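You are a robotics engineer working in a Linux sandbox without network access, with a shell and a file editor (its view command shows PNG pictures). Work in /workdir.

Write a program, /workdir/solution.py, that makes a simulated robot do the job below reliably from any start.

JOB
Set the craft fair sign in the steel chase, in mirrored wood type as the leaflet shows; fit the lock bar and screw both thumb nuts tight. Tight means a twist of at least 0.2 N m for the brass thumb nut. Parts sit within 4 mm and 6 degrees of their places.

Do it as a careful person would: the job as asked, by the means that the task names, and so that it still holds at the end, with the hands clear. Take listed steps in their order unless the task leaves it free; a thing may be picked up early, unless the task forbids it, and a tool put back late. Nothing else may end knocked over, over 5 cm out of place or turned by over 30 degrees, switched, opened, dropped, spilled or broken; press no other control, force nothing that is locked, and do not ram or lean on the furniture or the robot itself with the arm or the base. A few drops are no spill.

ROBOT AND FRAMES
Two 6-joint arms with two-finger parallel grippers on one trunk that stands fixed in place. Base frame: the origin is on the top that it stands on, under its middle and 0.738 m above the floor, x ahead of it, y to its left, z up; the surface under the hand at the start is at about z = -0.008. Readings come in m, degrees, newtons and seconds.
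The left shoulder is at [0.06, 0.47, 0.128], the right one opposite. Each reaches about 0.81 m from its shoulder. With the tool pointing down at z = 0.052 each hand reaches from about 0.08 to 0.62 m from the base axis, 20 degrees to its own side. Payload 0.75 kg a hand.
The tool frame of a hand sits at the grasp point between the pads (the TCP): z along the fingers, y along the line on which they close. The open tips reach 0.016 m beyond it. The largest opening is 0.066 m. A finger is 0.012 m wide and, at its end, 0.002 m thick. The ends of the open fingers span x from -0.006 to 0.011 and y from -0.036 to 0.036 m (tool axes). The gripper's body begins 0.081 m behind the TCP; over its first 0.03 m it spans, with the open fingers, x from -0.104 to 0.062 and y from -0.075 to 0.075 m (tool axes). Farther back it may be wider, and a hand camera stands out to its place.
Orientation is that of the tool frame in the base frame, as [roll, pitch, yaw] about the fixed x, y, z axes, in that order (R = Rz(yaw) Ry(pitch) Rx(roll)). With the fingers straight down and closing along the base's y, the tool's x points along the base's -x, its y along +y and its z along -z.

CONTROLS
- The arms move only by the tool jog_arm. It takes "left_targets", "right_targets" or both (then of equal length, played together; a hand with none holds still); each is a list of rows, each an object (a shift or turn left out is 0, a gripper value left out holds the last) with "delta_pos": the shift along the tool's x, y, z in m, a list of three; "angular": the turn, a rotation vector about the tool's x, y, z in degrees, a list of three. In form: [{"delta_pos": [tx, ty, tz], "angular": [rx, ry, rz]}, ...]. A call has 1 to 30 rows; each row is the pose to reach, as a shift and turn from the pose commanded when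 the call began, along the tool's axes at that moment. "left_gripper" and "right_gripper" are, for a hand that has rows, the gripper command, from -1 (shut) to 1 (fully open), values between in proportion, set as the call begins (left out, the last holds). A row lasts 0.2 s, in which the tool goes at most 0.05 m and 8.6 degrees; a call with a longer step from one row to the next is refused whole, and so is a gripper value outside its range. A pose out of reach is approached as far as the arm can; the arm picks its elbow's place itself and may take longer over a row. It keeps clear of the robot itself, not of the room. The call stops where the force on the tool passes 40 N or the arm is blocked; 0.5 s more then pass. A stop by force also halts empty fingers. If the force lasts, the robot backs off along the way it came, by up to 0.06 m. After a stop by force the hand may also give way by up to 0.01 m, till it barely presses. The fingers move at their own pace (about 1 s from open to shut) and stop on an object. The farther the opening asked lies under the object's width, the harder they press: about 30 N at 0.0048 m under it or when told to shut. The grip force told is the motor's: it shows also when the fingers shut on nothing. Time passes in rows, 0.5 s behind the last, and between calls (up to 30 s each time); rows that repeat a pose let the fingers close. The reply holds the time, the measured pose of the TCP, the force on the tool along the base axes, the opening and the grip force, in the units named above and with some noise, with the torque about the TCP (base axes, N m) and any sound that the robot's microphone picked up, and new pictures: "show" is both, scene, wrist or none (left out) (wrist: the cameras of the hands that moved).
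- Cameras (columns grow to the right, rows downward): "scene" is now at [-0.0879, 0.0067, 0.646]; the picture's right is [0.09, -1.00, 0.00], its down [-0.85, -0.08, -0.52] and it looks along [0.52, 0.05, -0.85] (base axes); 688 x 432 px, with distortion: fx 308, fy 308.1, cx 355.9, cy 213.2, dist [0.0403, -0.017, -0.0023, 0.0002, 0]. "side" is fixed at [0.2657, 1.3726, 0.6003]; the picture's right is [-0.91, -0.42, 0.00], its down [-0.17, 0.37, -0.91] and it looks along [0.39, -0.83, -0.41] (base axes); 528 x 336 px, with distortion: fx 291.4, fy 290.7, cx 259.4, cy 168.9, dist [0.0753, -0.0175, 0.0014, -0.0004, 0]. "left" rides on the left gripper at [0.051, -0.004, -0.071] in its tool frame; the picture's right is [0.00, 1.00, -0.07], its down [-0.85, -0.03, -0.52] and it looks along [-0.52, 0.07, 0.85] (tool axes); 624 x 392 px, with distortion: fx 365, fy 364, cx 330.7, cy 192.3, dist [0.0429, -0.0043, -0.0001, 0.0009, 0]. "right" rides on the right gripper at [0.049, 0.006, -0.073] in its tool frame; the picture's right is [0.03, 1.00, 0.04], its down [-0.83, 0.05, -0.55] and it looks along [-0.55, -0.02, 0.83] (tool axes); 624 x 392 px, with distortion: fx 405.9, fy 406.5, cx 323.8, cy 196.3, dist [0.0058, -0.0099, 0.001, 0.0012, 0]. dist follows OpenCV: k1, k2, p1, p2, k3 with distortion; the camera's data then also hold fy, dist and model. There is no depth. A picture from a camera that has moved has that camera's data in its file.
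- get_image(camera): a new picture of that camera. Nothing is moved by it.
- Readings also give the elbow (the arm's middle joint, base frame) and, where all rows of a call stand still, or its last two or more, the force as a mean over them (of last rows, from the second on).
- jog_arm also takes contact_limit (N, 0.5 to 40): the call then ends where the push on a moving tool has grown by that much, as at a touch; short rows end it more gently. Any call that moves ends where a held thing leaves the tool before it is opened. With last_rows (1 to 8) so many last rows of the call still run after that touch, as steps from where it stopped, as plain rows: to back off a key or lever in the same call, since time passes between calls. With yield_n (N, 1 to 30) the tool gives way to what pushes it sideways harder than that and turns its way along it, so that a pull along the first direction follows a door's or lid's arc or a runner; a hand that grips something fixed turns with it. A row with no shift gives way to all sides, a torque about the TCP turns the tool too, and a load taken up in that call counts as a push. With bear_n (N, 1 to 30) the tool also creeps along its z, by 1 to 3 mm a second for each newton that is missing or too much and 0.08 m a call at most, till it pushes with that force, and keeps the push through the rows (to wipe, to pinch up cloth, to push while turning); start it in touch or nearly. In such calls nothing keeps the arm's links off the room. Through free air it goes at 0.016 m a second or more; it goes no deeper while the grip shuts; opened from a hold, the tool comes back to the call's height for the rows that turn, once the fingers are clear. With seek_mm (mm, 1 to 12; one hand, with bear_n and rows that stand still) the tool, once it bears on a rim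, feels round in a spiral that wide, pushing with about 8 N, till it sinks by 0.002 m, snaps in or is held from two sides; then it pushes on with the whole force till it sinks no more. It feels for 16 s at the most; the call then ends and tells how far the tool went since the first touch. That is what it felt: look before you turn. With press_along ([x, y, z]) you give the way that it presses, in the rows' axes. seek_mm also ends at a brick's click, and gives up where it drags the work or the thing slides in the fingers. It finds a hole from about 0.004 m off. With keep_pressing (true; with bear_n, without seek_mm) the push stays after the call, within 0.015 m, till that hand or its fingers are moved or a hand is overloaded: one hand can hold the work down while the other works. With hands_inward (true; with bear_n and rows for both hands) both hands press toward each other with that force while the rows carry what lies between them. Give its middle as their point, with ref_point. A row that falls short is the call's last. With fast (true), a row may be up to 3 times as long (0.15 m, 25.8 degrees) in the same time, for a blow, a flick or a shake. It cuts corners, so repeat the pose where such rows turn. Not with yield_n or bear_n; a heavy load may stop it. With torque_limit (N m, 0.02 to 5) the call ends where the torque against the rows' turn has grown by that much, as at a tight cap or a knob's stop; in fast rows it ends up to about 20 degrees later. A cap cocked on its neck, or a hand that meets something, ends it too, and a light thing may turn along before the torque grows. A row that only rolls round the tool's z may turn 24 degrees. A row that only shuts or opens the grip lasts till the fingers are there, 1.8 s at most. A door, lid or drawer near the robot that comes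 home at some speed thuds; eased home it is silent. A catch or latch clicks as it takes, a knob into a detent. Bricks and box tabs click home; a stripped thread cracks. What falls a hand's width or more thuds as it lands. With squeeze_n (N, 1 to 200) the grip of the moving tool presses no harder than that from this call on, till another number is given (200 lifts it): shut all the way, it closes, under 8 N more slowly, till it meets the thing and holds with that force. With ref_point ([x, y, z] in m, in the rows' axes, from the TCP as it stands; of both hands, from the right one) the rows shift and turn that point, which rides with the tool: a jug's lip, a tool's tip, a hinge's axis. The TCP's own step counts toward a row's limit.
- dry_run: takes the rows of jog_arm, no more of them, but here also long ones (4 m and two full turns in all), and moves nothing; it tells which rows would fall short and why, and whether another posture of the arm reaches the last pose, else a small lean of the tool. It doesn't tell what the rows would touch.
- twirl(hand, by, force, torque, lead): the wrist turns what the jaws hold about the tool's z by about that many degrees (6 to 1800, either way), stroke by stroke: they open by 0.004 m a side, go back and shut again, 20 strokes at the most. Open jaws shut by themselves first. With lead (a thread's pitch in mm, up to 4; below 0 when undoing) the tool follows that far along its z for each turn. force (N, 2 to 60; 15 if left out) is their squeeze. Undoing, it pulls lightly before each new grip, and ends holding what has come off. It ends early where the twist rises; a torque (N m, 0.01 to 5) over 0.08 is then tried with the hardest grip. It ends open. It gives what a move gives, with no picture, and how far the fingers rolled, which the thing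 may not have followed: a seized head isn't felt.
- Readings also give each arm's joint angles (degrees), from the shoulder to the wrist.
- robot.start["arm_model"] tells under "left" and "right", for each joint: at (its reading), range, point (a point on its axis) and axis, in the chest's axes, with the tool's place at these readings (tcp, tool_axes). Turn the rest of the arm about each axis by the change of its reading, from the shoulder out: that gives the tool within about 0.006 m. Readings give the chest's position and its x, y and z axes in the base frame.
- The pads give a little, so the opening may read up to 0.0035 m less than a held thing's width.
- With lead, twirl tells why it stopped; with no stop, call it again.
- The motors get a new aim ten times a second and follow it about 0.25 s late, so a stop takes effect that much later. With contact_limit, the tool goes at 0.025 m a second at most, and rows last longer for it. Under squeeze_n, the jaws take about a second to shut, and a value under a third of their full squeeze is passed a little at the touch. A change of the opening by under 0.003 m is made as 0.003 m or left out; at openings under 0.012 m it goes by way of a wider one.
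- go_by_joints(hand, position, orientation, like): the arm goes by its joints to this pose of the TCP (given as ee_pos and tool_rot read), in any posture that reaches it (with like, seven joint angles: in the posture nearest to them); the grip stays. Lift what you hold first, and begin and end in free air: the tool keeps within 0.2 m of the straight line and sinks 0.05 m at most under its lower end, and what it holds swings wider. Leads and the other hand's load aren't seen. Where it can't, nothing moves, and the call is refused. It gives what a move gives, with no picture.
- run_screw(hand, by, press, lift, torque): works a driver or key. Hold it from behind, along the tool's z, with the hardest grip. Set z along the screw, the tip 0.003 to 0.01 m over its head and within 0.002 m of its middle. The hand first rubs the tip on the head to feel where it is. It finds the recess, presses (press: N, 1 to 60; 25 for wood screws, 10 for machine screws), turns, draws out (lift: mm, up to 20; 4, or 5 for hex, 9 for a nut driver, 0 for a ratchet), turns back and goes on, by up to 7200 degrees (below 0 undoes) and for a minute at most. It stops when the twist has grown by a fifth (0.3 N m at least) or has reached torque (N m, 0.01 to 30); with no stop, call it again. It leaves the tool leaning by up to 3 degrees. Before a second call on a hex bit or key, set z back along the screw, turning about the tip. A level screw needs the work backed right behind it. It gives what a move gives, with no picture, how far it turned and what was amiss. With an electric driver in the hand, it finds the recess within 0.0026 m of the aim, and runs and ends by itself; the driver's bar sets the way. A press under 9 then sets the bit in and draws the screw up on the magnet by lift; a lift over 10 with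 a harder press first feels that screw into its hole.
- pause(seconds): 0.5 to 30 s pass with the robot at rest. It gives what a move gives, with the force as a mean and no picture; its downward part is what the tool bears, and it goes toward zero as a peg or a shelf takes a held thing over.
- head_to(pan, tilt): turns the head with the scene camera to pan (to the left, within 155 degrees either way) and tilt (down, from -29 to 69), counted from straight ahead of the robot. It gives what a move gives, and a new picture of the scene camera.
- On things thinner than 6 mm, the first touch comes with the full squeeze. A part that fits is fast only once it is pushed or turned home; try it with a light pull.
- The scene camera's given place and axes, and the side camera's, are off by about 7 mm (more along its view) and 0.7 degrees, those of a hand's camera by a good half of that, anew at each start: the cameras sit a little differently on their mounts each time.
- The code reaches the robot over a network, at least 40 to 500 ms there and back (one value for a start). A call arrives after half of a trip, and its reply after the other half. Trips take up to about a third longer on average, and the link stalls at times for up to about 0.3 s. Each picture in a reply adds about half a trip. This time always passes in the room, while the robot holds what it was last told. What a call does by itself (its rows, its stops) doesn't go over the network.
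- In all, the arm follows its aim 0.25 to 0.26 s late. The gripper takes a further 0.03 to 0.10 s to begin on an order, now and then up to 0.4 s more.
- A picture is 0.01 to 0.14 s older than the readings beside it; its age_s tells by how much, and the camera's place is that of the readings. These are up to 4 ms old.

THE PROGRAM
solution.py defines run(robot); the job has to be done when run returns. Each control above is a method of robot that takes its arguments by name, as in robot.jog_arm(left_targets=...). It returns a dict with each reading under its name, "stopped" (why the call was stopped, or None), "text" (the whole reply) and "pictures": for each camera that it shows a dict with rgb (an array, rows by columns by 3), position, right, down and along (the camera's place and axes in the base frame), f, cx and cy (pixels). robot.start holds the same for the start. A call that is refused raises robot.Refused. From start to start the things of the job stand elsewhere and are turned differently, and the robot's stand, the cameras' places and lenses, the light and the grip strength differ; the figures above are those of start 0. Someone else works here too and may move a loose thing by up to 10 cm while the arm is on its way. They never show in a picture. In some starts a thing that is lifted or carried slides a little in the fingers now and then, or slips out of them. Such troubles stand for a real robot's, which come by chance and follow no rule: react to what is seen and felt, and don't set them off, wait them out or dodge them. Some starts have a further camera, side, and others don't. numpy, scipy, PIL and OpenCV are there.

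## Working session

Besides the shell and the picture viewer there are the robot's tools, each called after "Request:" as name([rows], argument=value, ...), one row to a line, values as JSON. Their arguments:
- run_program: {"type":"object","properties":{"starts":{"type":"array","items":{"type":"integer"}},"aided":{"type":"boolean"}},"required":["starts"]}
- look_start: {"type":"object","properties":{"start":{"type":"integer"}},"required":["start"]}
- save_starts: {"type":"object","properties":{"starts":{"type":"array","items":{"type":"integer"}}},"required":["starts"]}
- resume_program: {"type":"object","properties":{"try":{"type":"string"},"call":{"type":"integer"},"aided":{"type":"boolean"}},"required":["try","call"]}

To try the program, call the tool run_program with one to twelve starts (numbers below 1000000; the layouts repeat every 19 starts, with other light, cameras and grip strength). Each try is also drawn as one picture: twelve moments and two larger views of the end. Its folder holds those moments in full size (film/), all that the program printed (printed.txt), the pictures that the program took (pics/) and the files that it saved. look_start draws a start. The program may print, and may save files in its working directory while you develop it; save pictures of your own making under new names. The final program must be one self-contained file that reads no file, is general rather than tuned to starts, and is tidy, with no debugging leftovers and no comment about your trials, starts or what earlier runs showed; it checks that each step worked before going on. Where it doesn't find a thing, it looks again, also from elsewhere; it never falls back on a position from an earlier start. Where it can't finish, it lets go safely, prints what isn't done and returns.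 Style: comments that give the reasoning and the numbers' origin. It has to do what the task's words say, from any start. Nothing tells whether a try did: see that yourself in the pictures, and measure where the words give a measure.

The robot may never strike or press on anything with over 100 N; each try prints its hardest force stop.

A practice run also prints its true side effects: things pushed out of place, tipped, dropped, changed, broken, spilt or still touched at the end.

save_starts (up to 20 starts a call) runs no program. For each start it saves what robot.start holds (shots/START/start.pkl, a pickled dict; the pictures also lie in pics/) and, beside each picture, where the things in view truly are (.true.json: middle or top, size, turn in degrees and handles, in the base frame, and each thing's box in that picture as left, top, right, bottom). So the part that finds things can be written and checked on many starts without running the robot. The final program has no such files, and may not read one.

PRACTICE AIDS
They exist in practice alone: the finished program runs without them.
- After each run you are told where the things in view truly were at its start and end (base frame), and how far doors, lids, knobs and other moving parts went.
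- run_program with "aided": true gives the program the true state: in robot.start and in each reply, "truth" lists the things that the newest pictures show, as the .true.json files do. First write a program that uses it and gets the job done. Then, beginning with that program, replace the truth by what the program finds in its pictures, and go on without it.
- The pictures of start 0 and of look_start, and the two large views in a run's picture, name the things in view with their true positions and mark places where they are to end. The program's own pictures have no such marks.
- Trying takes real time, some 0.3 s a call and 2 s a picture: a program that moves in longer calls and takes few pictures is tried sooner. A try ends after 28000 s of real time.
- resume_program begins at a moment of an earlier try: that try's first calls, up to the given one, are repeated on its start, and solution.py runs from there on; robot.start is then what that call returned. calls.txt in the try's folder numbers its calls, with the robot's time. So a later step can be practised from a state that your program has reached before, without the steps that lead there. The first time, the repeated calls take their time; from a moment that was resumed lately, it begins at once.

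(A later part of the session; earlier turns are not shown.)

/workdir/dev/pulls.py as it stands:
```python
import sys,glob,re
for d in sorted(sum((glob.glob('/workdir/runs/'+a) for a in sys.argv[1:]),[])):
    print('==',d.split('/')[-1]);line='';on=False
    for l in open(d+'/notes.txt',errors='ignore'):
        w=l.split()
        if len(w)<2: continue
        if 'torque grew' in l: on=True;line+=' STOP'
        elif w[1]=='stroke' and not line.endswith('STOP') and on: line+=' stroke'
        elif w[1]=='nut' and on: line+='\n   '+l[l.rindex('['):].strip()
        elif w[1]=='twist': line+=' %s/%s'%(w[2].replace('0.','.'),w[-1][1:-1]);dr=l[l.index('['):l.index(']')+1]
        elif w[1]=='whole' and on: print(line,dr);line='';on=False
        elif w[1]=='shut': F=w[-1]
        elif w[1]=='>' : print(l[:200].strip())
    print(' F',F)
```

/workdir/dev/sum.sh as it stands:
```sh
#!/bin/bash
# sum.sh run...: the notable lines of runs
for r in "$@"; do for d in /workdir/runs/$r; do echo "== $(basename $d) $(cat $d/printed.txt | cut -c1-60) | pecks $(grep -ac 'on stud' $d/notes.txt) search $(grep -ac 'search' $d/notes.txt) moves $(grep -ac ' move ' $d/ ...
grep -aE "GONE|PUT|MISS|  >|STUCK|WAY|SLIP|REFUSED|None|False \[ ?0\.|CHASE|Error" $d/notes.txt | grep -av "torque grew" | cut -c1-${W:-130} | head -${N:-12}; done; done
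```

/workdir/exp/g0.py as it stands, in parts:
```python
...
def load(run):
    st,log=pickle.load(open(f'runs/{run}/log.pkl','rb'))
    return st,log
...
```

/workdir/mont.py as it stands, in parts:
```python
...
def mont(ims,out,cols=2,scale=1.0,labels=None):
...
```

Request:
run_program(starts=[38000,47001,47003,47005,47008,47009,47011,47013,47014,47016,47017,47018])

```text
start 38000: the program ran to its end; ended at 1448 s after 547 calls; force stops 0; side effects: none; picture: runs/040_start38000/film.png
truly, at the start (base frame, m): steel type chase middle [0.293, 0.107, 0.019], turned -95.0 degrees; letter r block middle [0.242, -0.282, 0.014], turned -111.0 degrees; letter i block middle [0.227, 0.447, 0.014], turned 150.0 degrees; letter a block middle [0.252, 0.326, 0.014], turned 113.0 degrees; letter f block middle [0.289, 0.484, 0.014], turned -124.0 degrees; flower block middle [0.127, -0.255, 0.002], turned -179.0 degrees; letter t block middle [0.463, 0.319, 0.014], turned -149.0 degrees; letter f block middle [0.302, -0.243, 0.014], turned 4.0 degrees; letter a block middle [0.29, -0.303, 0.014], turned 163.0 degrees; letter r block middle [0.157, -0.16, 0.014], turned 175.0 degrees; letter c block middle [0.285, 0.404, 0.014], turned 121.0 degrees; lock bar middle [0.205, 0.084, 0.009], turned 88.0 degrees; brass thumb nut middle [0.452, 0.265, 0.011], turned -48.0 degrees; brass thumb nut middle [0.44, -0.063, 0.011], turned 66.0 degrees; purple t-shirt middle [0.282, -0.485, 0.024], its own corners (two of the hem, then the upper outer ends) [[0.194, -0.489, -0.007], [0.269, -0.479, -0.007], [0.323, -0.587, -0.007], [0.227, -0.407, -0.007]], the middle of its top edge [0.368, -0.516, -0.007], 21% lying open; blue work board middle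 [0.339, 0.077, -0.002], turned -93.0 degrees
truly, at the end (base frame, m): steel type chase middle [0.293, 0.107, 0.019], turned -95.0 degrees; letter r block middle [0.289, 0.024, 0.024], turned -96.0 degrees; letter i block middle [0.305, 0.194, 0.024], turned -95.0 degrees; letter a block middle [0.303, 0.174, 0.024], turned -95.0 degrees; letter f block middle [0.301, 0.15, 0.024], turned -95.0 degrees; flower block middle [0.298, 0.124, 0.024], turned -95.0 degrees; letter t block middle [0.296, 0.098, 0.024], turned -95.0 degrees; letter f block middle [0.294, 0.076, 0.024], turned -95.0 degrees; letter a block middle [0.292, 0.052, 0.024], turned -95.0 degrees; letter r block middle [0.307, 0.214, 0.024], turned -95.0 degrees; letter c block middle [0.287, -0.002, 0.024], turned -95.0 degrees; lock bar middle [0.268, 0.108, 0.018], turned 85.0 degrees; brass thumb nut middle [0.283, 0.269, 0.032], turned 6.0 degrees; brass thumb nut middle [0.254, -0.051, 0.032], turned -169.0 degrees; purple t-shirt middle [0.282, -0.485, 0.024], its own corners (two of the hem, then the upper outer ends) [[0.194, -0.489, -0.007], [0.269, -0.479, -0.007], [0.323, -0.587, -0.007], [0.227, -0.407, -0.007]], the middle of its top edge [0.368, -0.516, -0.007], 21% lying open; blue work board middle [0.339, 0.077, -0.002], turned -93.0 degrees
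The sign is set, the lock bar is on and both thumb nuts are tight.

start 47001: the program ran to its end; ended at 1408 s after 589 calls; force stops 0; side effects: none; picture: runs/040_start47001/film.png
truly, at the start (base frame, m): steel type chase middle [0.32, 0.204, 0.026], turned -85.0 degrees; letter r block middle [0.177, 0.591, 0.021], turned -33.0 degrees; letter i block middle [0.257, 0.446, 0.021], turned -149.0 degrees; letter a block middle [0.41, -0.169, 0.021], turned -132.0 degrees; letter f block middle [0.289, 0.527, 0.021], turned -56.0 degrees; flower block middle [0.294, -0.201, 0.021], turned -111.0 degrees; letter t block middle [0.214, 0.525, 0.021], turned 28.0 degrees; letter f block middle [0.167, -0.198, 0.009], turned -15.0 degrees; letter a block middle [0.229, 0.58, 0.021], turned -12.0 degrees; letter r block middle [0.221, -0.181, 0.021], turned -21.0 degrees; letter c block middle [0.41, -0.018, 0.021], turned 38.0 degrees; lock bar middle [0.227, 0.192, 0.016], turned 88.0 degrees; brass thumb nut middle [0.431, 0.255, 0.018], turned -174.0 degrees; brass thumb nut middle [0.435, 0.077, 0.018], turned -172.0 degrees; purple t-shirt middle [0.34, -0.361, 0.03], its own corners (two of the hem, then the upper outer ends) [[0.253, -0.372, -0.001], [0.326, -0.356, -0.001], [0.389, -0.459, -0.001], [0.278, -0.288, -0.001]], the middle of its top edge [0.428, -0.384, 0.0], 21% lying open; blue work board middle [0.35, 0.203, 0.004], turned -88.0 degrees
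truly, at the end (base frame, m): steel type chase middle [0.32, 0.204, 0.026], turned -86.0 degrees; letter r block middle [0.316, 0.317, 0.031], turned -86.0 degrees; letter i block middle [0.318, 0.296, 0.031], turned 94.0 degrees; letter a block middle [0.329, 0.147, 0.031], turned -86.0 degrees; letter f block middle [0.321, 0.25, 0.031], turned -86.0 degrees; flower block middle [0.323, 0.223, 0.031], turned 94.0 degrees; letter t block middle [0.325, 0.195, 0.031], turned -86.0 degrees; letter f block middle [0.327, 0.173, 0.031], turned -86.0 degrees; letter a block middle [0.319, 0.275, 0.031], turned -86.0 degrees; letter r block middle [0.331, 0.119, 0.031], turned -86.0 degrees; letter c block middle [0.334, 0.091, 0.031], turned -86.0 degrees; lock bar middle [0.295, 0.201, 0.026], turned 94.0 degrees; brass thumb nut middle [0.282, 0.37, 0.039], turned -71.0 degrees; brass thumb nut middle [0.308, 0.034, 0.039], turned 46.0 degrees; purple t-shirt middle [0.34, -0.361, 0.03], its own corners (two of the hem, then the upper outer ends) [[0.253, -0.372, -0.001], [0.326, -0.356, -0.001], [0.389, -0.459, -0.001], [0.278, -0.288, -0.001]], the middle of its top edge [0.428, -0.384, 0.0], 21% lying open; blue work board middle [0.35, 0.203, 0.004], turned -88.0 degrees
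The sign is set, the lock bar is on and both thumb nuts are tight.

start 47003: the program ran to its end; ended at 1695 s after 664 calls; force stops 0; side effects: none; picture: runs/040_start47003/film.png
truly, at the start (base frame, m): steel type chase middle [0.322, 0.145, 0.027], turned -95.0 degrees; letter r block middle [0.285, 0.362, 0.023], turned 115.0 degrees; letter i block middle [0.22, 0.422, 0.023], turned -34.0 degrees; letter a block middle [0.272, -0.164, 0.023], turned 160.0 degrees; letter f block middle [0.435, 0.456, 0.023], turned 110.0 degrees; flower block middle [0.39, -0.131, 0.023], turned 72.0 degrees; letter t block middle [0.273, -0.237, 0.023], turned -118.0 degrees; letter f block middle [0.35, -0.248, 0.023], turned -121.0 degrees; letter a block middle [0.339, 0.532, 0.023], turned 38.0 degrees; letter r block middle [0.154, -0.065, 0.013], turned -133.0 degrees; letter c block middle [0.226, 0.512, 0.023], turned 147.0 degrees; lock bar middle [0.231, 0.136, 0.017], turned 85.0 degrees; brass thumb nut middle [0.427, 0.184, 0.019], turned 76.0 degrees; brass thumb nut middle [0.456, -0.023, 0.019], turned -151.0 degrees; blue work board middle [0.353, 0.144, 0.006], turned -92.0 degrees; purple t-shirt middle [0.31, -0.419, 0.032], its own corners (two of the hem, then the upper outer ends) [[0.222, -0.425, 0.001], [0.297, -0.413, 0.001], [0.353, -0.519, 0.001], [0.253, -0.342, 0.001]], the middle of its top edge [0.397, -0.447, 0.002], 21% lying open
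truly, at the end (base frame, m): steel type chase middle [0.322, 0.145, 0.027], turned -95.0 degrees; letter r block middle [0.334, 0.251, 0.032], turned -95.0 degrees; letter i block middle [0.333, 0.232, 0.032], turned 85.0 degrees; letter a block middle [0.321, 0.091, 0.032], turned -95.0 degrees; letter f block middle [0.329, 0.188, 0.032], turned -95.0 degrees; flower block middle [0.327, 0.162, 0.032], turned 85.0 degrees; letter t block middle [0.325, 0.136, 0.032], turned -95.0 degrees; letter f block middle [0.323, 0.115, 0.032], turned -95.0 degrees; letter a block middle [0.331, 0.212, 0.032], turned -95.0 degrees; letter r block middle [0.319, 0.064, 0.032], turned -95.0 degrees; letter c block middle [0.317, 0.037, 0.032], turned -95.0 degrees; lock bar middle [0.297, 0.146, 0.027], turned 85.0 degrees; brass thumb nut middle [0.311, 0.305, 0.04], turned 173.0 degrees; brass thumb nut middle [0.285, -0.012, 0.04], turned -7.0 degrees; purple t-shirt middle [0.31, -0.419, 0.032], its own corners (two of the hem, then the upper outer ends) [[0.222, -0.425, 0.001], [0.297, -0.413, 0.001], [0.353, -0.519, 0.001], [0.253, -0.342, 0.001]], the middle of its top edge [0.397, -0.447, 0.002], 21% lying open; blue work board middle [0.353, 0.144, 0.006], turned -92.0 degrees
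The sign is set, the lock bar is on and both thumb nuts are tight.

start 47005: the program ran to its end; ended at 1420 s after 553 calls; force stops 0; side effects: none; picture: runs/040_start47005/film.png
truly, at the start (base frame, m): steel type chase middle [0.32, 0.082, 0.024], turned -87.0 degrees; letter r block middle [0.369, -0.314, 0.019], turned -24.0 degrees; letter i block middle [0.214, 0.395, 0.019], turned 88.0 degrees; letter a block middle [0.28, -0.23, 0.019], turned 118.0 degrees; letter f block middle [0.404, 0.4, 0.019], turned 51.0 degrees; flower block middle [0.452, -0.254, 0.019], turned 79.0 degrees; letter t block middle [0.313, -0.153, 0.019], turned -154.0 degrees; letter f block middle [0.291, 0.3, 0.019], turned 75.0 degrees; letter a block middle [0.381, -0.153, 0.019], turned -101.0 degrees; letter r block middle [0.228, 0.3, 0.019], turned -66.0 degrees; letter c block middle [0.287, 0.353, 0.019], turned 108.0 degrees; lock bar middle [0.234, 0.067, 0.013], turned 96.0 degrees; brass thumb nut middle [0.386, 0.312, 0.015], turned -55.0 degrees; brass thumb nut middle [0.405, 0.163, 0.015], turned 107.0 degrees; blue work board middle [0.364, 0.084, 0.001], turned -87.0 degrees; typesetting leaflet middle [0.678, 0.104, 0.128], turned -88.0 degrees
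truly, at the end (base frame, m): steel type chase middle [0.321, 0.082, 0.024], turned -87.0 degrees; letter r block middle [0.329, -0.005, 0.029], turned -88.0 degrees; letter i block middle [0.321, 0.177, 0.029], turned -87.0 degrees; letter a block middle [0.328, 0.025, 0.029], turned -87.0 degrees; letter f block middle [0.326, 0.05, 0.029], turned -87.0 degrees; flower block middle [0.324, 0.102, 0.029], turned 93.0 degrees; letter t block middle [0.325, 0.073, 0.029], turned -87.0 degrees; letter f block middle [0.323, 0.129, 0.029], turned -87.0 degrees; letter a block middle [0.321, 0.155, 0.029], turned -87.0 degrees; letter r block middle [0.32, 0.198, 0.029], turned -87.0 degrees; letter c block middle [0.33, -0.034, 0.029], turned -87.0 degrees; lock bar middle [0.295, 0.082, 0.023], turned 93.0 degrees; brass thumb nut middle [0.287, 0.253, 0.037], turned -87.0 degrees; brass thumb nut middle [0.303, -0.09, 0.037], turned -162.0 degrees; purple t-shirt middle [0.372, -0.485, 0.028], its own corners (two of the hem, then the upper outer ends) [[0.286, -0.499, -0.003], [0.359, -0.481, -0.003], [0.424, -0.582, -0.004], [0.309, -0.414, -0.004]], the middle of its top edge [0.461, -0.506, -0.003], 21% lying open; blue work board middle [0.364, 0.084, 0.001], turned -87.0 degrees
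The sign is set, the lock bar is on and both thumb nuts are tight.

start 47008: the program ran to its end; ended at 1577 s after 621 calls; force stops 0; side effects: none; picture: runs/040_start47008/film.png
truly, at the start (base frame, m): steel type chase middle [0.316, 0.048, 0.027], turned -86.0 degrees; letter r block middle [0.223, 0.291, 0.022], turned -33.0 degrees; letter i block middle [0.175, 0.337, 0.017], turned -91.0 degrees; letter a block middle [0.276, -0.209, 0.022], turned -179.0 degrees; letter f block middle [0.275, 0.284, 0.022], turned 58.0 degrees; flower block middle [0.303, -0.314, 0.022], turned 146.0 degrees; letter t block middle [0.354, 0.435, 0.022], turned 56.0 degrees; letter f block middle [0.41, -0.268, 0.022], turned -6.0 degrees; letter a block middle [0.392, -0.207, 0.022], turned 164.0 degrees; letter r block middle [0.166, -0.031, 0.01], turned 174.0 degrees; letter c block middle [0.275, 0.408, 0.022], turned -108.0 degrees; lock bar middle [0.22, 0.055, 0.017], turned -91.0 degrees; brass thumb nut middle [0.43, -0.002, 0.019], turned 78.0 degrees; brass thumb nut middle [0.443, 0.034, 0.019], turned -40.0 degrees; blue work board middle [0.355, 0.062, 0.005], turned -90.0 degrees; typesetting leaflet middle [0.667, 0.029, 0.132], turned -90.0 degrees
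truly, at the end (base frame, m): steel type chase middle [0.316, 0.048, 0.027], turned -86.0 degrees; letter r block middle [0.312, 0.159, 0.032], turned -86.0 degrees; letter i block middle [0.314, 0.139, 0.032], turned 94.0 degrees; letter a block middle [0.315, 0.118, 0.032], turned -86.0 degrees; letter f block middle [0.317, 0.093, 0.032], turned -86.0 degrees; flower block middle [0.318, 0.067, 0.032], turned -86.0 degrees; letter t block middle [0.32, 0.04, 0.032], turned -86.0 degrees; letter f block middle [0.321, 0.018, 0.032], turned -86.0 degrees; letter a block middle [0.323, -0.007, 0.032], turned -86.0 degrees; letter r block middle [0.325, -0.035, 0.032], turned -86.0 degrees; letter c block middle [0.327, -0.062, 0.032], turned -87.0 degrees; lock bar middle [0.292, 0.047, 0.027], turned -86.0 degrees; brass thumb nut middle [0.302, -0.117, 0.04], turned -36.0 degrees; brass thumb nut middle [0.28, 0.21, 0.04], turned 153.0 degrees; purple t-shirt middle [0.343, -0.482, 0.032], its own corners (two of the hem, then the upper outer ends) [[0.256, -0.492, 0.001], [0.33, -0.477, 0.001], [0.391, -0.58, 0.0], [0.283, -0.408, 0.0]], the middle of its top edge [0.431, -0.506, 0.001], 21% lying open; blue work board middle [0.356, 0.062, 0.005], turned -90.0 degrees
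The sign is set, the lock bar is on and both thumb nuts are tight.

start 47009: the program ran to its end; ended at 1480 s after 559 calls; force stops 0; side effects: none; picture: runs/040_start47009/film.png
truly, at the start (base frame, m): steel type chase middle [0.295, 0.097, 0.026], turned -90.0 degrees; letter r block middle [0.205, 0.397, 0.021], turned 74.0 degrees; letter i block middle [0.223, 0.443, 0.021], turned -157.0 degrees; letter a block middle [0.331, -0.151, 0.021], turned -171.0 degrees; letter f block middle [0.455, 0.318, 0.021], turned -165.0 degrees; flower block middle [0.332, -0.33, 0.021], turned -66.0 degrees; letter t block middle [0.271, -0.299, 0.021], turned 109.0 degrees; letter f block middle [0.193, 0.299, 0.021], turned -128.0 degrees; letter a block middle [0.318, 0.496, 0.021], turned -80.0 degrees; letter r block middle [0.268, -0.176, 0.021], turned -91.0 degrees; letter c block middle [0.318, -0.254, 0.021], turned 1.0 degrees; lock bar middle [0.2, 0.038, 0.016], turned 90.0 degrees; brass thumb nut middle [0.456, 0.171, 0.018], turned -130.0 degrees; brass thumb nut middle [0.476, 0.007, 0.018], turned 148.0 degrees; blue work board middle [0.339, 0.096, 0.004], turned -90.0 degrees; purple t-shirt middle [0.308, -0.468, 0.031], its own corners (two of the hem, then the upper outer ends) [[0.221, -0.476, 0.0], [0.295, -0.462, 0.0], [0.354, -0.567, -0.001], [0.25, -0.392, -0.001]], the middle of its top edge [0.396, -0.494, 0.0], 21% lying open
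truly, at the end (base frame, m): steel type chase middle [0.295, 0.096, 0.026], turned -91.0 degrees; letter r block middle [0.3, 0.206, 0.031], turned -91.0 degrees; letter i block middle [0.3, 0.186, 0.031], turned -91.0 degrees; letter a block middle [0.3, 0.165, 0.031], turned -91.0 degrees; letter f block middle [0.299, 0.065, 0.031], turned -91.0 degrees; flower block middle [0.299, 0.114, 0.031], turned 89.0 degrees; letter t block middle [0.299, 0.087, 0.031], turned -91.0 degrees; letter f block middle [0.3, 0.14, 0.031], turned -91.0 degrees; letter a block middle [0.299, 0.041, 0.031], turned -91.0 degrees; letter r block middle [0.298, 0.013, 0.031], turned -91.0 degrees; letter c block middle [0.298, -0.013, 0.031], turned -90.0 degrees; lock bar middle [0.271, 0.097, 0.025], turned 90.0 degrees; brass thumb nut middle [0.272, 0.259, 0.039], turned 9.0 degrees; brass thumb nut middle [0.269, -0.067, 0.039], turned -37.0 degrees; purple t-shirt middle [0.308, -0.468, 0.031], its own corners (two of the hem, then the upper outer ends) [[0.221, -0.476, 0.0], [0.295, -0.462, 0.0], [0.354, -0.567, -0.001], [0.25, -0.392, -0.001]], the middle of its top edge [0.396, -0.494, 0.0], 21% lying open; blue work board middle [0.339, 0.096, 0.004], turned -91.0 degrees
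The sign is set, the lock bar is on and both thumb nuts are tight.

start 47011: the program ran to its end; ended at 1432 s after 542 calls; force stops 0; side effects: none; picture: runs/040_start47011/film.png
truly, at the start (base frame, m): steel type chase middle [0.323, 0.083, 0.027], turned 86.0 degrees; letter r block middle [0.397, -0.177, 0.022], turned 127.0 degrees; letter i block middle [0.317, 0.313, 0.022], turned -90.0 degrees; letter a block middle [0.236, -0.125, 0.022], turned -151.0 degrees; letter f block middle [0.39, 0.424, 0.022], turned -37.0 degrees; flower block middle [0.213, -0.238, 0.022], turned 177.0 degrees; letter t block middle [0.26, 0.478, 0.022], turned 13.0 degrees; letter f block middle [0.319, -0.325, 0.022], turned -58.0 degrees; letter a block middle [0.395, -0.282, 0.022], turned 8.0 degrees; letter r block middle [0.359, 0.499, 0.022], turned -109.0 degrees; letter c block middle [0.199, 0.306, 0.01], turned -150.0 degrees; lock bar middle [0.246, 0.106, 0.017], turned 88.0 degrees; brass thumb nut middle [0.433, -0.08, 0.019], turned 168.0 degrees; brass thumb nut middle [0.453, 0.129, 0.019], turned -14.0 degrees; blue work board middle [0.381, 0.1, 0.005], turned -93.0 degrees; typesetting leaflet middle [0.676, 0.088, 0.131], turned -90.0 degrees
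truly, at the end (base frame, m): steel type chase middle [0.323, 0.083, 0.027], turned 86.0 degrees; letter r block middle [0.311, -0.031, 0.032], turned 86.0 degrees; letter i block middle [0.313, -0.011, 0.032], turned -94.0 degrees; letter a block middle [0.314, 0.011, 0.032], turned 86.0 degrees; letter f block middle [0.322, 0.115, 0.032], turned 86.0 degrees; flower block middle [0.318, 0.064, 0.032], turned -94.0 degrees; letter t block middle [0.32, 0.092, 0.032], turned 86.0 degrees; letter f block middle [0.316, 0.037, 0.032], turned 86.0 degrees; letter a block middle [0.323, 0.14, 0.032], turned 86.0 degrees; letter r block middle [0.325, 0.169, 0.032], turned 86.0 degrees; letter c block middle [0.327, 0.197, 0.032], turned 87.0 degrees; lock bar middle [0.349, 0.081, 0.026], turned 86.0 degrees; brass thumb nut middle [0.337, -0.089, 0.04], turned 49.0 degrees; brass thumb nut middle [0.36, 0.25, 0.04], turned -58.0 degrees; purple t-shirt middle [0.324, -0.474, 0.031], its own corners (two of the hem, then the upper outer ends) [[0.236, -0.479, 0.0], [0.311, -0.469, 0.0], [0.366, -0.575, 0.0], [0.268, -0.397, 0.0]], the middle of its top edge [0.41, -0.504, 0.0], 21% lying open; blue work board middle [0.381, 0.1, 0.005], turned -93.0 degrees
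The sign is set, the lock bar is on and both thumb nuts are tight.

start 47013: the program ran to its end; ended at 1395 s after 603 calls; force stops 0; side effects: none; picture: runs/040_start47013/film.png
truly, at the start (base frame, m): steel type chase middle [0.295, 0.036, 0.022], turned -92.0 degrees; letter r block middle [0.292, -0.238, 0.017], turned -112.0 degrees; letter i block middle [0.299, 0.421, 0.017], turned 105.0 degrees; letter a block middle [0.401, -0.216, 0.017], turned -112.0 degrees; letter f block middle [0.41, 0.351, 0.017], turned -82.0 degrees; flower block middle [0.259, 0.447, 0.017], turned -69.0 degrees; letter t block middle [0.226, 0.382, 0.017], turned 46.0 degrees; letter f block middle [0.154, -0.06, 0.011], turned -91.0 degrees; letter a block middle [0.29, -0.356, 0.017], turned -85.0 degrees; letter r block middle [0.361, -0.326, 0.017], turned -106.0 degrees; letter c block middle [0.298, 0.301, 0.017], turned 88.0 degrees; lock bar middle [0.213, 0.041, 0.011], turned 92.0 degrees; brass thumb nut middle [0.416, -0.084, 0.013], turned 40.0 degrees; brass thumb nut middle [0.466, 0.125, 0.013], turned -126.0 degrees; blue work board middle [0.339, 0.035, 0.0], turned -92.0 degrees; typesetting leaflet middle [0.636, 0.023, 0.126], turned -92.0 degrees
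truly, at the end (base frame, m): steel type chase middle [0.295, 0.036, 0.022], turned -92.0 degrees; letter r block middle [0.303, 0.147, 0.026], turned -92.0 degrees; letter i block middle [0.302, 0.127, 0.026], turned 88.0 degrees; letter a block middle [0.302, 0.106, 0.026], turned -92.0 degrees; letter f block middle [0.299, 0.005, 0.026], turned -92.0 degrees; flower block middle [0.3, 0.054, 0.026], turned -92.0 degrees; letter t block middle [0.299, 0.027, 0.026], turned -92.0 degrees; letter f block middle [0.3, 0.081, 0.026], turned -92.0 degrees; letter a block middle [0.298, -0.02, 0.026], turned -92.0 degrees; letter r block middle [0.297, -0.048, 0.026], turned -92.0 degrees; letter c block middle [0.296, -0.076, 0.026], turned -92.0 degrees; lock bar middle [0.271, 0.037, 0.021], turned 88.0 degrees; brass thumb nut middle [0.265, -0.129, 0.034], turned -161.0 degrees; brass thumb nut middle [0.275, 0.202, 0.034], turned -147.0 degrees; purple t-shirt middle [0.297, -0.503, 0.026], its own corners (two of the hem, then the upper outer ends) [[0.209, -0.509, -0.005], [0.284, -0.498, -0.005], [0.34, -0.604, -0.005], [0.24, -0.426, -0.005]], the middle of its top edge [0.384, -0.532, -0.005], 21% lying open; yellow round brick middle [0.265, 0.457, -0.183], turned 91.0 degrees
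The sign is set, the lock bar is on and both thumb nuts are tight.

start 47014: the program ran to its end; ended at 1342 s after 579 calls; force stops 0; side effects: none; picture: runs/040_start47014/film.png
truly, at the start (base frame, m): steel type chase middle [0.327, 0.098, 0.024], turned -80.0 degrees; letter r block middle [0.296, -0.289, 0.019], turned 30.0 degrees; letter i block middle [0.311, 0.464, 0.019], turned 122.0 degrees; letter a block middle [0.387, -0.254, 0.019], turned -33.0 degrees; letter f block middle [0.403, 0.387, 0.019], turned 134.0 degrees; flower block middle [0.211, -0.247, 0.019], turned -52.0 degrees; letter t block middle [0.234, 0.495, 0.019], turned 80.0 degrees; letter f block middle [0.395, -0.185, 0.019], turned 74.0 degrees; letter a block middle [0.228, 0.317, 0.019], turned 59.0 degrees; letter r block middle [0.273, -0.223, 0.019], turned 30.0 degrees; letter c block middle [0.263, 0.377, 0.019], turned 28.0 degrees; lock bar middle [0.238, 0.082, 0.013], turned 94.0 degrees; brass thumb nut middle [0.402, 0.159, 0.015], turned -52.0 degrees; brass thumb nut middle [0.474, -0.062, 0.015], turned 122.0 degrees; blue work board middle [0.359, 0.092, 0.001], turned -89.0 degrees; typesetting leaflet middle [0.668, 0.067, 0.128], turned -91.0 degrees
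truly, at the end (base frame, m): steel type chase middle [0.327, 0.098, 0.024], turned -80.0 degrees; letter r block middle [0.347, 0.012, 0.029], turned -80.0 degrees; letter i block middle [0.314, 0.191, 0.029], turned 100.0 degrees; letter a block middle [0.341, 0.042, 0.029], turned -80.0 degrees; letter f block middle [0.322, 0.144, 0.029], turned -80.0 degrees; flower block middle [0.327, 0.117, 0.029], turned -80.0 degrees; letter t block middle [0.333, 0.089, 0.029], turned -80.0 degrees; letter f block middle [0.337, 0.067, 0.029], turned -80.0 degrees; letter a block middle [0.318, 0.169, 0.029], turned -80.0 degrees; letter r block middle [0.31, 0.211, 0.029], turned -80.0 degrees; letter c block middle [0.351, -0.015, 0.029], turned -79.0 degrees; lock bar middle [0.301, 0.093, 0.023], turned 100.0 degrees; brass thumb nut middle [0.271, 0.261, 0.037], turned 17.0 degrees; brass thumb nut middle [0.332, -0.075, 0.037], turned -18.0 degrees; purple t-shirt middle [0.347, -0.474, 0.028], its own corners (two of the hem, then the upper outer ends) [[0.26, -0.484, -0.003], [0.334, -0.469, -0.003], [0.396, -0.572, -0.004], [0.286, -0.4, -0.004]], the middle of its top edge [0.436, -0.498, -0.003], 21% lying open; blue work board middle [0.359, 0.092, 0.001], turned -89.0 degrees
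The sign is set, the lock bar is on and both thumb nuts are tight.

start 47016: the program ran to its end; ended at 1690 s after 739 calls; force stops 0; side effects: none; picture: runs/040_start47016/film.png
truly, at the start (base frame, m): steel type chase middle [0.324, 0.176, 0.024], turned -94.0 degrees; letter r block middle [0.352, -0.18, 0.019], turned 86.0 degrees; letter i block middle [0.215, 0.567, 0.019], turned -149.0 degrees; letter a block middle [0.399, -0.202, 0.019], turned 158.0 degrees; letter f block middle [0.329, 0.547, 0.019], turned -79.0 degrees; flower block middle [0.327, -0.284, 0.015], turned 16.0 degrees; letter t block middle [0.234, -0.255, 0.019], turned -76.0 degrees; letter f block middle [0.27, 0.426, 0.019], turned -174.0 degrees; letter a block middle [0.213, 0.496, 0.019], turned 1.0 degrees; letter r block middle [0.308, -0.09, 0.019], turned 33.0 degrees; letter c block middle [0.207, 0.43, 0.019], turned 87.0 degrees; lock bar middle [0.175, 0.155, 0.006], turned -90.0 degrees; brass thumb nut middle [0.504, 0.108, 0.015], turned -137.0 degrees; brass thumb nut middle [0.46, -0.031, 0.015], turned -67.0 degrees; blue work board middle [0.367, 0.158, 0.001], turned -90.0 degrees; purple t-shirt middle [0.341, -0.406, 0.028], its own corners (two of the hem, then the upper outer ends) [[0.254, -0.415, -0.004], [0.328, -0.401, -0.003], [0.388, -0.505, -0.004], [0.282, -0.331, -0.004]], the middle of its top edge [0.429, -0.431, -0.003], 21% lying open
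truly, at the end (base frame, m): steel type chase middle [0.325, 0.176, 0.024], turned -94.0 degrees; letter r block middle [0.323, 0.087, 0.029], turned -94.0 degrees; letter i block middle [0.336, 0.27, 0.029], turned -94.0 degrees; letter a block middle [0.325, 0.117, 0.029], turned -94.0 degrees; letter f block middle [0.327, 0.143, 0.029], turned -94.0 degrees; flower block middle [0.33, 0.195, 0.029], turned 86.0 degrees; letter t block middle [0.328, 0.166, 0.029], turned -94.0 degrees; letter f block middle [0.332, 0.222, 0.029], turned -94.0 degrees; letter a block middle [0.334, 0.248, 0.029], turned -94.0 degrees; letter r block middle [0.337, 0.291, 0.029], turned -94.0 degrees; letter c block middle [0.321, 0.06, 0.029], turned -94.0 degrees; lock bar middle [0.3, 0.178, 0.023], turned 86.0 degrees; brass thumb nut middle [0.311, 0.349, 0.037], turned 9.0 degrees; brass thumb nut middle [0.287, 0.007, 0.037], turned -172.0 degrees; purple t-shirt middle [0.341, -0.406, 0.028], its own corners (two of the hem, then the upper outer ends) [[0.254, -0.414, -0.004], [0.328, -0.401, -0.003], [0.388, -0.505, -0.004], [0.282, -0.331, -0.004]], the middle of its top edge [0.429, -0.431, -0.003], 21% lying open; blue work board middle [0.367, 0.158, 0.001], turned -90.0 degrees
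The sign is set, the lock bar is on and both thumb nuts are tight.

start 47017: the program ran to its end; ended at 1437 s after 536 calls; force stops 0; side effects: none; picture: runs/040_start47017/film.png
truly, at the start (base frame, m): steel type chase middle [0.328, 0.039, 0.023], turned -96.0 degrees; letter r block middle [0.339, -0.314, 0.018], turned 142.0 degrees; letter i block middle [0.303, 0.457, 0.018], turned 32.0 degrees; letter a block middle [0.194, -0.262, 0.018], turned -173.0 degrees; letter f block middle [0.532, 0.269, 0.018], turned 41.0 degrees; flower block middle [0.196, -0.365, 0.018], turned -106.0 degrees; letter t block middle [0.163, 0.25, 0.006], turned 21.0 degrees; letter f block middle [0.231, -0.311, 0.018], turned 19.0 degrees; letter a block middle [0.365, 0.272, 0.018], turned 30.0 degrees; letter r block middle [0.314, -0.361, 0.018], turned 7.0 degrees; letter c block middle [0.273, 0.277, 0.018], turned 170.0 degrees; lock bar middle [0.249, 0.029, 0.013], turned 83.0 degrees; brass thumb nut middle [0.481, -0.067, 0.015], turned -167.0 degrees; brass thumb nut middle [0.43, 0.073, 0.015], turned 57.0 degrees; blue work board middle [0.371, 0.035, 0.001], turned -96.0 degrees; purple t-shirt middle [0.282, -0.527, 0.028], its own corners (two of the hem, then the upper outer ends) [[0.194, -0.526, -0.003], [0.269, -0.521, -0.003], [0.317, -0.631, -0.004], [0.231, -0.446, -0.004]], the middle of its top edge [0.366, -0.563, -0.003], 21% lying open
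truly, at the end (base frame, m): steel type chase middle [0.327, 0.04, 0.023], turned -96.0 degrees; letter r block middle [0.342, 0.15, 0.028], turned -96.0 degrees; letter i block middle [0.34, 0.13, 0.028], turned 84.0 degrees; letter a block middle [0.326, -0.017, 0.028], turned -96.0 degrees; letter f block middle [0.336, 0.084, 0.028], turned -96.0 degrees; flower block middle [0.333, 0.057, 0.028], turned 84.0 degrees; letter t block middle [0.33, 0.03, 0.028], turned -96.0 degrees; letter f block middle [0.329, 0.008, 0.028], turned -96.0 degrees; letter a block middle [0.338, 0.109, 0.028], turned -96.0 degrees; letter r block middle [0.323, -0.044, 0.028], turned -96.0 degrees; letter c block middle [0.321, -0.072, 0.028], turned -96.0 degrees; lock bar middle [0.303, 0.042, 0.023], turned 85.0 degrees; brass thumb nut middle [0.287, -0.122, 0.036], turned -60.0 degrees; brass thumb nut middle [0.319, 0.206, 0.036], turned 48.0 degrees; purple t-shirt middle [0.282, -0.527, 0.028], its own corners (two of the hem, then the upper outer ends) [[0.194, -0.526, -0.003], [0.269, -0.521, -0.003], [0.317, -0.631, -0.004], [0.231, -0.446, -0.004]], the middle of its top edge [0.366, -0.563, -0.003], 21% lying open
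The sign is set, the lock bar is on and both thumb nuts are tight.

start 47018: the program ran to its end; ended at 1613 s after 621 calls; force stops 0; side effects: none; picture: runs/040_start47018/film.png
truly, at the start (base frame, m): steel type chase middle [0.321, 0.029, 0.025], turned -93.0 degrees; letter r block middle [0.384, -0.285, 0.021], turned 126.0 degrees; letter i block middle [0.292, 0.392, 0.021], turned 136.0 degrees; letter a block middle [0.146, -0.143, 0.012], turned 59.0 degrees; letter f block middle [0.363, 0.422, 0.021], turned -171.0 degrees; flower block middle [0.324, -0.239, 0.021], turned 5.0 degrees; letter t block middle [0.195, 0.321, 0.021], turned 133.0 degrees; letter f block middle [0.236, -0.276, 0.021], turned -111.0 degrees; letter a block middle [0.156, 0.257, 0.009], turned -70.0 degrees; letter r block middle [0.215, -0.319, 0.021], turned 145.0 degrees; letter c block middle [0.299, 0.297, 0.021], turned 175.0 degrees; lock bar middle [0.232, 0.047, 0.015], turned 94.0 degrees; brass thumb nut middle [0.467, -0.058, 0.017], turned 144.0 degrees; brass thumb nut middle [0.452, 0.07, 0.017], turned 51.0 degrees; blue work board middle [0.353, 0.05, 0.004], turned -92.0 degrees; typesetting leaflet middle [0.648, 0.042, 0.13], turned -91.0 degrees
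truly, at the end (base frame, m): steel type chase middle [0.321, 0.029, 0.025], turned -93.0 degrees; letter r block middle [0.33, 0.138, 0.03], turned -93.0 degrees; letter i block middle [0.329, 0.118, 0.03], turned 87.0 degrees; letter a block middle [0.323, -0.027, 0.03], turned -93.0 degrees; letter f block middle [0.327, 0.073, 0.03], turned -93.0 degrees; flower block middle [0.326, 0.047, 0.03], turned 87.0 degrees; letter t block middle [0.325, 0.02, 0.03], turned -93.0 degrees; letter f block middle [0.324, -0.002, 0.03], turned -93.0 degrees; letter a block middle [0.328, 0.097, 0.03], turned -93.0 degrees; letter r block middle [0.321, -0.054, 0.03], turned -93.0 degrees; letter c block middle [0.32, -0.081, 0.03], turned -93.0 degrees; lock bar middle [0.297, 0.03, 0.025], turned 87.0 degrees; brass thumb nut middle [0.304, 0.192, 0.038], turned 57.0 degrees; brass thumb nut middle [0.289, -0.132, 0.038], turned 146.0 degrees; purple t-shirt middle [0.308, -0.513, 0.03], its own corners (two of the hem, then the upper outer ends) [[0.221, -0.519, -0.001], [0.295, -0.508, -0.001], [0.351, -0.614, -0.001], [0.251, -0.437, -0.001]], the middle of its top edge [0.395, -0.542, 0.0], 21% lying open; blue work board middle [0.353, 0.05, 0.004], turned -92.0 degrees
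The sign is set, the lock bar is on and both thumb nuts are tight.
```

```bash
cd /workdir && N=6 dev/sum.sh '040_*' | cut -c1-200; python3 dev/pulls.py '040_*' | cut -c1-200
```

```text
== 040_start38000 The sign is set, the lock bar is on and both thumb nuts are  | pecks 3 search 1 moves 19 strokes 14 | / 0.27 0.25 0.24 0.15 0.15 0.14 0.15 0.25 0.30 0.35 0.37 0.41 0.39 0.43 / 0.12 0
== 040_start47001 The sign is set, the lock bar is on and both thumb nuts are  | pecks 4 search 2 moves 20 strokes 16 | / 0.09 0.13 0.26 0.26 0.31 0.38 0.34 0.37 0.43 / 0.01 0.06 0.13 0.31 0.35 0.44 
216   GONE
== 040_start47003 The sign is set, the lock bar is on and both thumb nuts are  | pecks 4 search 11 moves 19 strokes 14 | / 0.17 0.39 0.37 0.41 0.41 0.35 0.35 0.32 0.14 0.24 0.09 0.06 0.07 0.14 0.19 0.
287   placed False [ 0.34  2.75 -3.33 14.8  -1.85  0.  ]
== 040_start47005 The sign is set, the lock bar is on and both thumb nuts are  | pecks 3 search 0 moves 17 strokes 18 | / 0.18 0.21 0.26 0.27 0.40 0.35 0.31 0.42 / / 0.21 0.27 0.31 0.35 0.39 0.41 0.43
== 040_start47008 The sign is set, the lock bar is on and both thumb nuts are  | pecks 3 search 0 moves 15 strokes 18 | / / 0.21 0.33 0.31 0.39 0.35 0.30 0.28 0.33 0.26 0.28 0.39 0.35 0.38 0.35 0.18 0
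== 040_start47009 The sign is set, the lock bar is on and both thumb nuts are  | pecks 3 search 0 moves 15 strokes 14 | / 0.25 0.18 0.18 0.17 0.02 0.07 -0.01 0.06 0.25 0.21 0.33 0.36 0.45 / / 0.05 0.1
== 040_start47011 The sign is set, the lock bar is on and both thumb nuts are  | pecks 3 search 0 moves 13 strokes 16 | / 0.10 0.14 0.16 0.21 0.17 0.14 0.17 0.07 0.08 0.02 0.04 0.14 0.22 0.29 0.39 0.1
== 040_start47013 The sign is set, the lock bar is on and both thumb nuts are  | pecks 5 search 0 moves 22 strokes 18 | / 0.29 0.43 / 0.15 0.10 0.05 0.18 0.29 0.34 0.42 
== 040_start47014 The sign is set, the lock bar is on and both thumb nuts are  | pecks 4 search 0 moves 20 strokes 18 | / 0.13 0.08 0.11 0.23 0.27 0.35 0.37 0.43 / / 0.27 0.32 0.30 0.33 0.47 
== 040_start47016 The sign is set, the lock bar is on and both thumb nuts are  | pecks 8 search 4 moves 23 strokes 16 | / 0.11 0.13 0.18 0.07 0.07 0.22 0.25 0.26 0.37 0.40 0.34 0.31 0.27 0.17 0.29 0.2
135   placed False [0. 0. 0. 0. 0. 0.]
== 040_start47017 The sign is set, the lock bar is on and both thumb nuts are  | pecks 3 search 6 moves 17 strokes 14 | / 0.25 0.23 -0.01 0.09 0.04 0.16 0.31 0.34 0.41 0.45 / / 0.07 0.07 0.08 0.03 0.2
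== 040_start47018 The sign is set, the lock bar is on and both thumb nuts are  | pecks 4 search 2 moves 19 strokes 14 | / / / 0.25 0.23 0.11 0.09 0.09 0.03 0.00 0.03 0.15 0.17 0.31 0.34 0.30 0.29 0.12
337   GONE
== 040_start38000
 STOP
   [] .27/2.9 .25/2.9 .24/2.9 .15/2.6 .15/2.6 .14/2.2 .15/2.2 .25/1.8 .30/1.8 .35/1.8 .37/2.2 .41/2.2 .39/2.2 .43/2.2 [-0.29  1.29]
 STOP
   [] .12/2.6 .09/2.6 .06/2.2 .03/1.8 .08/1.8 .17/1.8 .23/1.8 .30/1.8 .30/1.8 .35/2.2 .48/2.2 [-0.83  0.44]
 F 27.9
== 040_start47001
 STOP
   [] .09/3.0 .13/3.0 .26/3.0 .26/3.0 .31/3.0 .38/3.0 .34/3.0 .37/3.0 .43/3.0 [-0.28  0.54]
 STOP
   [] .01/3.0 .06/3.0 .13/3.0 .31/3.0 .35/3.0 .44/3.0 [0.02 0.43]
 F 33.5
== 040_start47003
 STOP
   [] .17/2.2 .39/2.4 .37/2.4 .41/2.4 .41/2.4 .35/2.4 .35/2.5 .32/2.5 .14/2.5 .24/2.4 .09/2.2 .06/2.0 .07/1.7 .14/1.5
   [] .19/2.4 .08/2.1 .03/1.8 .12/1.7 .27/1.6 .28/1.6 .31/1.6 .35/1.6 .39/1.7 .41/1.7 .43/1.7 [-1.45 -0.19]
 STOP
   [] .21/2.4 .24/2.4 .21/2.4 .30/2.4 .26/2.4 .30/2.5 .22/2.5 .23/2.5 .17/2.4 .19/2.4 .11/2.1 .05/1.8 .12/1.7 .23/1.6
   [] .17/2.4 .12/2.2 .14/2.0 .13/1.7 .20/1.6 .30/1.6 .35/1.7 .42/1.8 [-1.56 -0.08]
 F 33.1
== 040_start47005
 STOP
   [] .18/3.4 .21/3.6 .26/3.6 .27/3.6 .40/3.6 .35/3.7 .31/3.7 .42/3.8 [0.01 0.6 ]
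 STOP
   [] .21/3.6 .27/3.6 .31/3.6 .35/3.6 .39/3.6 .41/3.6 .43/3.6 [-0.12  0.28]
 F 33.1
== 040_start47008
 STOP
   [] .21/2.5 .33/2.6 .31/2.6 .39/2.6 .35/2.6 .30/2.9 .28/2.9 .33/3.1
   [] .26/2.3 .28/2.5 .39/2.5 .35/2.6 .38/2.6 .35/2.8
   [] .18/2.6 .19/2.3 .29/2.3 .33/2.3 .41/2.5 .44/2.6 [-0.72 -0.7 ]
 STOP
   [] .24/2.3 .28/2.5 .34/2.5 .35/2.6 .38/2.6 .40/2.6 .37/2.8
   [] .09/2.3 .19/2.3 .25/2.3 .25/2.3 .35/2.5 .28/2.5 .33/2.6 .31/2.8
   [] .14/2.5 .30/2.3 .36/2.5 .35/2.6 .38/2.6 .27/2.8
   [] .03/2.6 .17/2.5 .28/2.3 .31/2.5 .40/2.6 .44/2.6 [-0.5  -0.42]
 F 26.9
== 040_start47009
 STOP
   [] .25/3.2 .18/3.2 .18/3.2 .17/3.2 .02/3.0 .07/2.7 -.01/2.4 .06/2.4 .25/2.4 .21/2.4 .33/2.4 .36/2.4 .45/2.7 [0.59 0.69]
 STOP
   [] .05/2.4 .15/2.4 .20/2.4 .27/2.4 .29/2.4 .32/2.4 .27/2.7 .32/2.7 .31/2.7 .31/3.0
   [] .21/2.4 .24/2.4 .34/2.4 .32/2.4 .35/2.4 .28/2.7 .32/3.0
   [] .21/2.4 .28/2.4 .32/2.4 .35/2.4 .36/2.7 .32/2.7 .29/3.0
   [] .18/2.4 .24/2.4 .34/2.4 .34/2.4 .30/2.7 .30/3.0 [-1.6  0.1]
 F 29.0
== 040_start47011
 STOP
   [] .10/4.1 .14/4.1 .16/4.1 .21/4.1 .17/4.1 .14/4.1 .17/4.1 .07/4.1 .08/3.9 .02/3.6 .04/3.4 .14/3.2 .22/3.2 .29/3.2 .39/3.4
   [] .11/3.2 .21/3.2 .24/3.2 .35/3.2 .39/3.4 .43/3.6 [ 0.01 -0.73]
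 STOP
   [] .13/3.9 .13/3.8 .05/3.6 .15/3.2 .22/3.2 .23/3.2 .27/3.2 .30/3.4 .38/3.4 .39/3.4 .40/3.6 .35/3.8
   [] .09/3.4 .22/3.2 .30/3.2 .36/3.2 .42/3.4 [-0.09  0.49]
 F 31.4
== 040_start47013
 STOP
   [] .29/3.0 .43/3.0 [0.08 0.15]
 STOP
   [] .15/3.2 .10/3.0 .05/2.7 .18/2.5 .29/2.5 .34/2.7 .42/2.7 [-0.23 -0.7 ]
 F 29.2
== 040_start47014
 STOP
   [] .13/3.8 .08/3.4 .11/3.4 .23/3.4 .27/3.4 .35/3.4 .37/3.4 .43/3.4 [-0.13  0.15]
 STOP
   [] .27/3.4 .32/3.4 .30/3.4 .33/3.4 .47/3.4 [-0.3  -0.15]
 F 32.2
== 040_start47016
 STOP
   [] .11/4.4 .13/4.4 .18/4.2 .07/3.9 .07/3.7 .22/3.7 .25/3.7 .26/3.7 .37/3.7 .40/3.7 .34/3.9 .31/3.9 .27/4.2
   [] .17/3.7 .29/3.7 .28/3.7 .33/3.7 .31/3.7 .29/3.9 .30/4.2
   [] .28/3.7 .38/3.7 .35/3.9 .37/3.9 .33/4.2
   [] .18/3.7 .22/3.7 .32/3.7 .36/3.7 .37/3.9 .38/4.2 [-0.28  0.72]
 STOP
   [] .19/3.7 .17/3.7 .32/3.7 .37/3.9 .35/3.9 .30/4.2
   [] .08/3.4 .21/3.4 .33/3.4 .43/3.7 [-0.23  0.14]
 F 23.4
== 040_start47017
 STOP
   [] .25/3.4 .23/3.4 -.01/3.1 .09/2.8 .04/2.4 .16/2.4 .31/2.4 .34/2.4 .41/2.4 .45/2.8 [0.17 0.78]
 STOP
   [] .07/3.4 .07/3.1 .08/2.8 .03/2.4 .22/2.4 .25/2.4 .32/2.4 .34/2.4 .42/2.4 [ 0.85 -0.23]
 F 30.7
== 040_start47018
 STOP
   [] .25/3.0 .23/3.0 .11/3.0 .09/3.0 .09/3.0 .03/2.7 .00/2.6 .03/2.2 .15/2.2 .17/2.2 .31/2.2 .34/2.4 .30/2.6 .29/2.7
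   [] .12/2.2 .18/2.2 .26/2.2 .37/2.2 .38/2.6 .31/2.6 .32/2.7
   [] .27/2.2 .31/2.4 .35/2.6 .31/2.7
   [] .07/2.2 .20/2.2 .25/2.2 .31/2.2 .36/2.4 .29/2.7 [0.21 0.22]
 STOP
   [] .22/3.0 .15/3.0 .12/2.7 .10/2.6 .03/2.2 .12/2.2 .23/2.2 .32/2.2 .33/2.2 .43/2.4 [-0.95 -0.67]
 F 29.4
```

```bash
cd /workdir && ls shots | tr '\n' ' '; ls shots/31 shots/31/pics; ls runs/040_start47011/pics | head; cat mont.py
```

```text
0 1 10 1000 1001 1002 1003 1004 11 12 13 14 15 16 17 18 19 2 21 24 25 26 29 3 31 34 35 38 4 43 44 48 5 50 53 54 6 7 8 9 shots/31:
pics
start.pkl

shots/31/pics:
000_left.json
000_left.png
000_left.true.json
000_right.json
000_right.png
000_right.true.json
000_scene.json
000_scene.png
000_scene.true.json
000_side.json
000_side.png
000_side.true.json
000_left.json
000_left.png
000_right.json
000_right.png
000_scene.json
000_scene.png
000_side.json
000_side.png
003_left.json
003_left.png
import sys, cv2, numpy as np
def mont(ims,out,cols=2,scale=1.0,labels=None):
    h=max(i.shape[0] for i in ims); w=max(i.shape[1] for i in ims)
    L=[]
    for k,i in enumerate(ims):
        if i.ndim==2: i=np.dstack([i]*3)
        c=np.zeros((h,w,3),np.uint8); c[:i.shape[0],:i.shape[1]]=i
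        c=cv2.resize(c,None,fx=scale,fy=scale,interpolation=cv2.INTER_AREA if scale<1 else cv2.INTER_CUBIC)
        if labels: cv2.putText(c,str(labels[k]),(3,14),0,.45,(0,255,255),1)
        L.append(c)
    while len(L)%cols: L.append(L[0]*0)
    cv2.imwrite(out,np.vstack([np.hstack(L[i:i+cols]) for i in range(0,len(L),cols)]))
if __name__=='__main__':
    fs=sys.argv[4:]
    mont([cv2.imread(f) for f in fs],sys.argv[1],int(sys.argv[2]),float(sys.argv[3]),[f.split('/')[-1] for f in fs])
```

```bash
cd /workdir && python3 - <<'E'
import cv2,json,glob,numpy as np
from mont import mont
ims=[];L=[]
for f in sorted(glob.glob('shots/*/pics/000_*.true.json')):
    T=json.load(open(f)); T=T if isinstance(T,list) else T.get('things',T)
    for t in T:
        if 'leaflet' in t['name']:
            k=[k for k in t if 'box' in k][0]; l,tp,r,b=map(int,t[k])
            if (r-l)*(b-tp)>6000 and b-tp>75:
                im=cv2.imread(f.replace('.true.json','.png'))[max(tp,0):b,max(l,0):r]
                s=min(330/im.shape[1],240/im.shape[0])
                ims.append(cv2.resize(im,None,fx=s,fy=s,interpolation=cv2.INTER_CUBIC));L.append(f.split('/')[1])
print(L)
mont(ims[:25],'v/m.png',5,1,L)
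E
```

```text
['0', '0', '0', '1000', '1000', '1000', '1001', '1001', '1001', '1001', '1004', '1004', '1004', '12', '12', '12', '13', '13', '13', '13', '17', '17', '17', '18', '18', '18', '2', '2', '2', '21', '21', '21', '24', '24', '24', '26', '26', '26', '31', '31', '31', '38', '38', '38', '4', '4', '4', '4', '44', '44', '44', '50', '50', '50', '54', '54', '54', '6', '6', '6', '7', '7', '7', '8', '8', '8', '8', '9', '9', '9']
```

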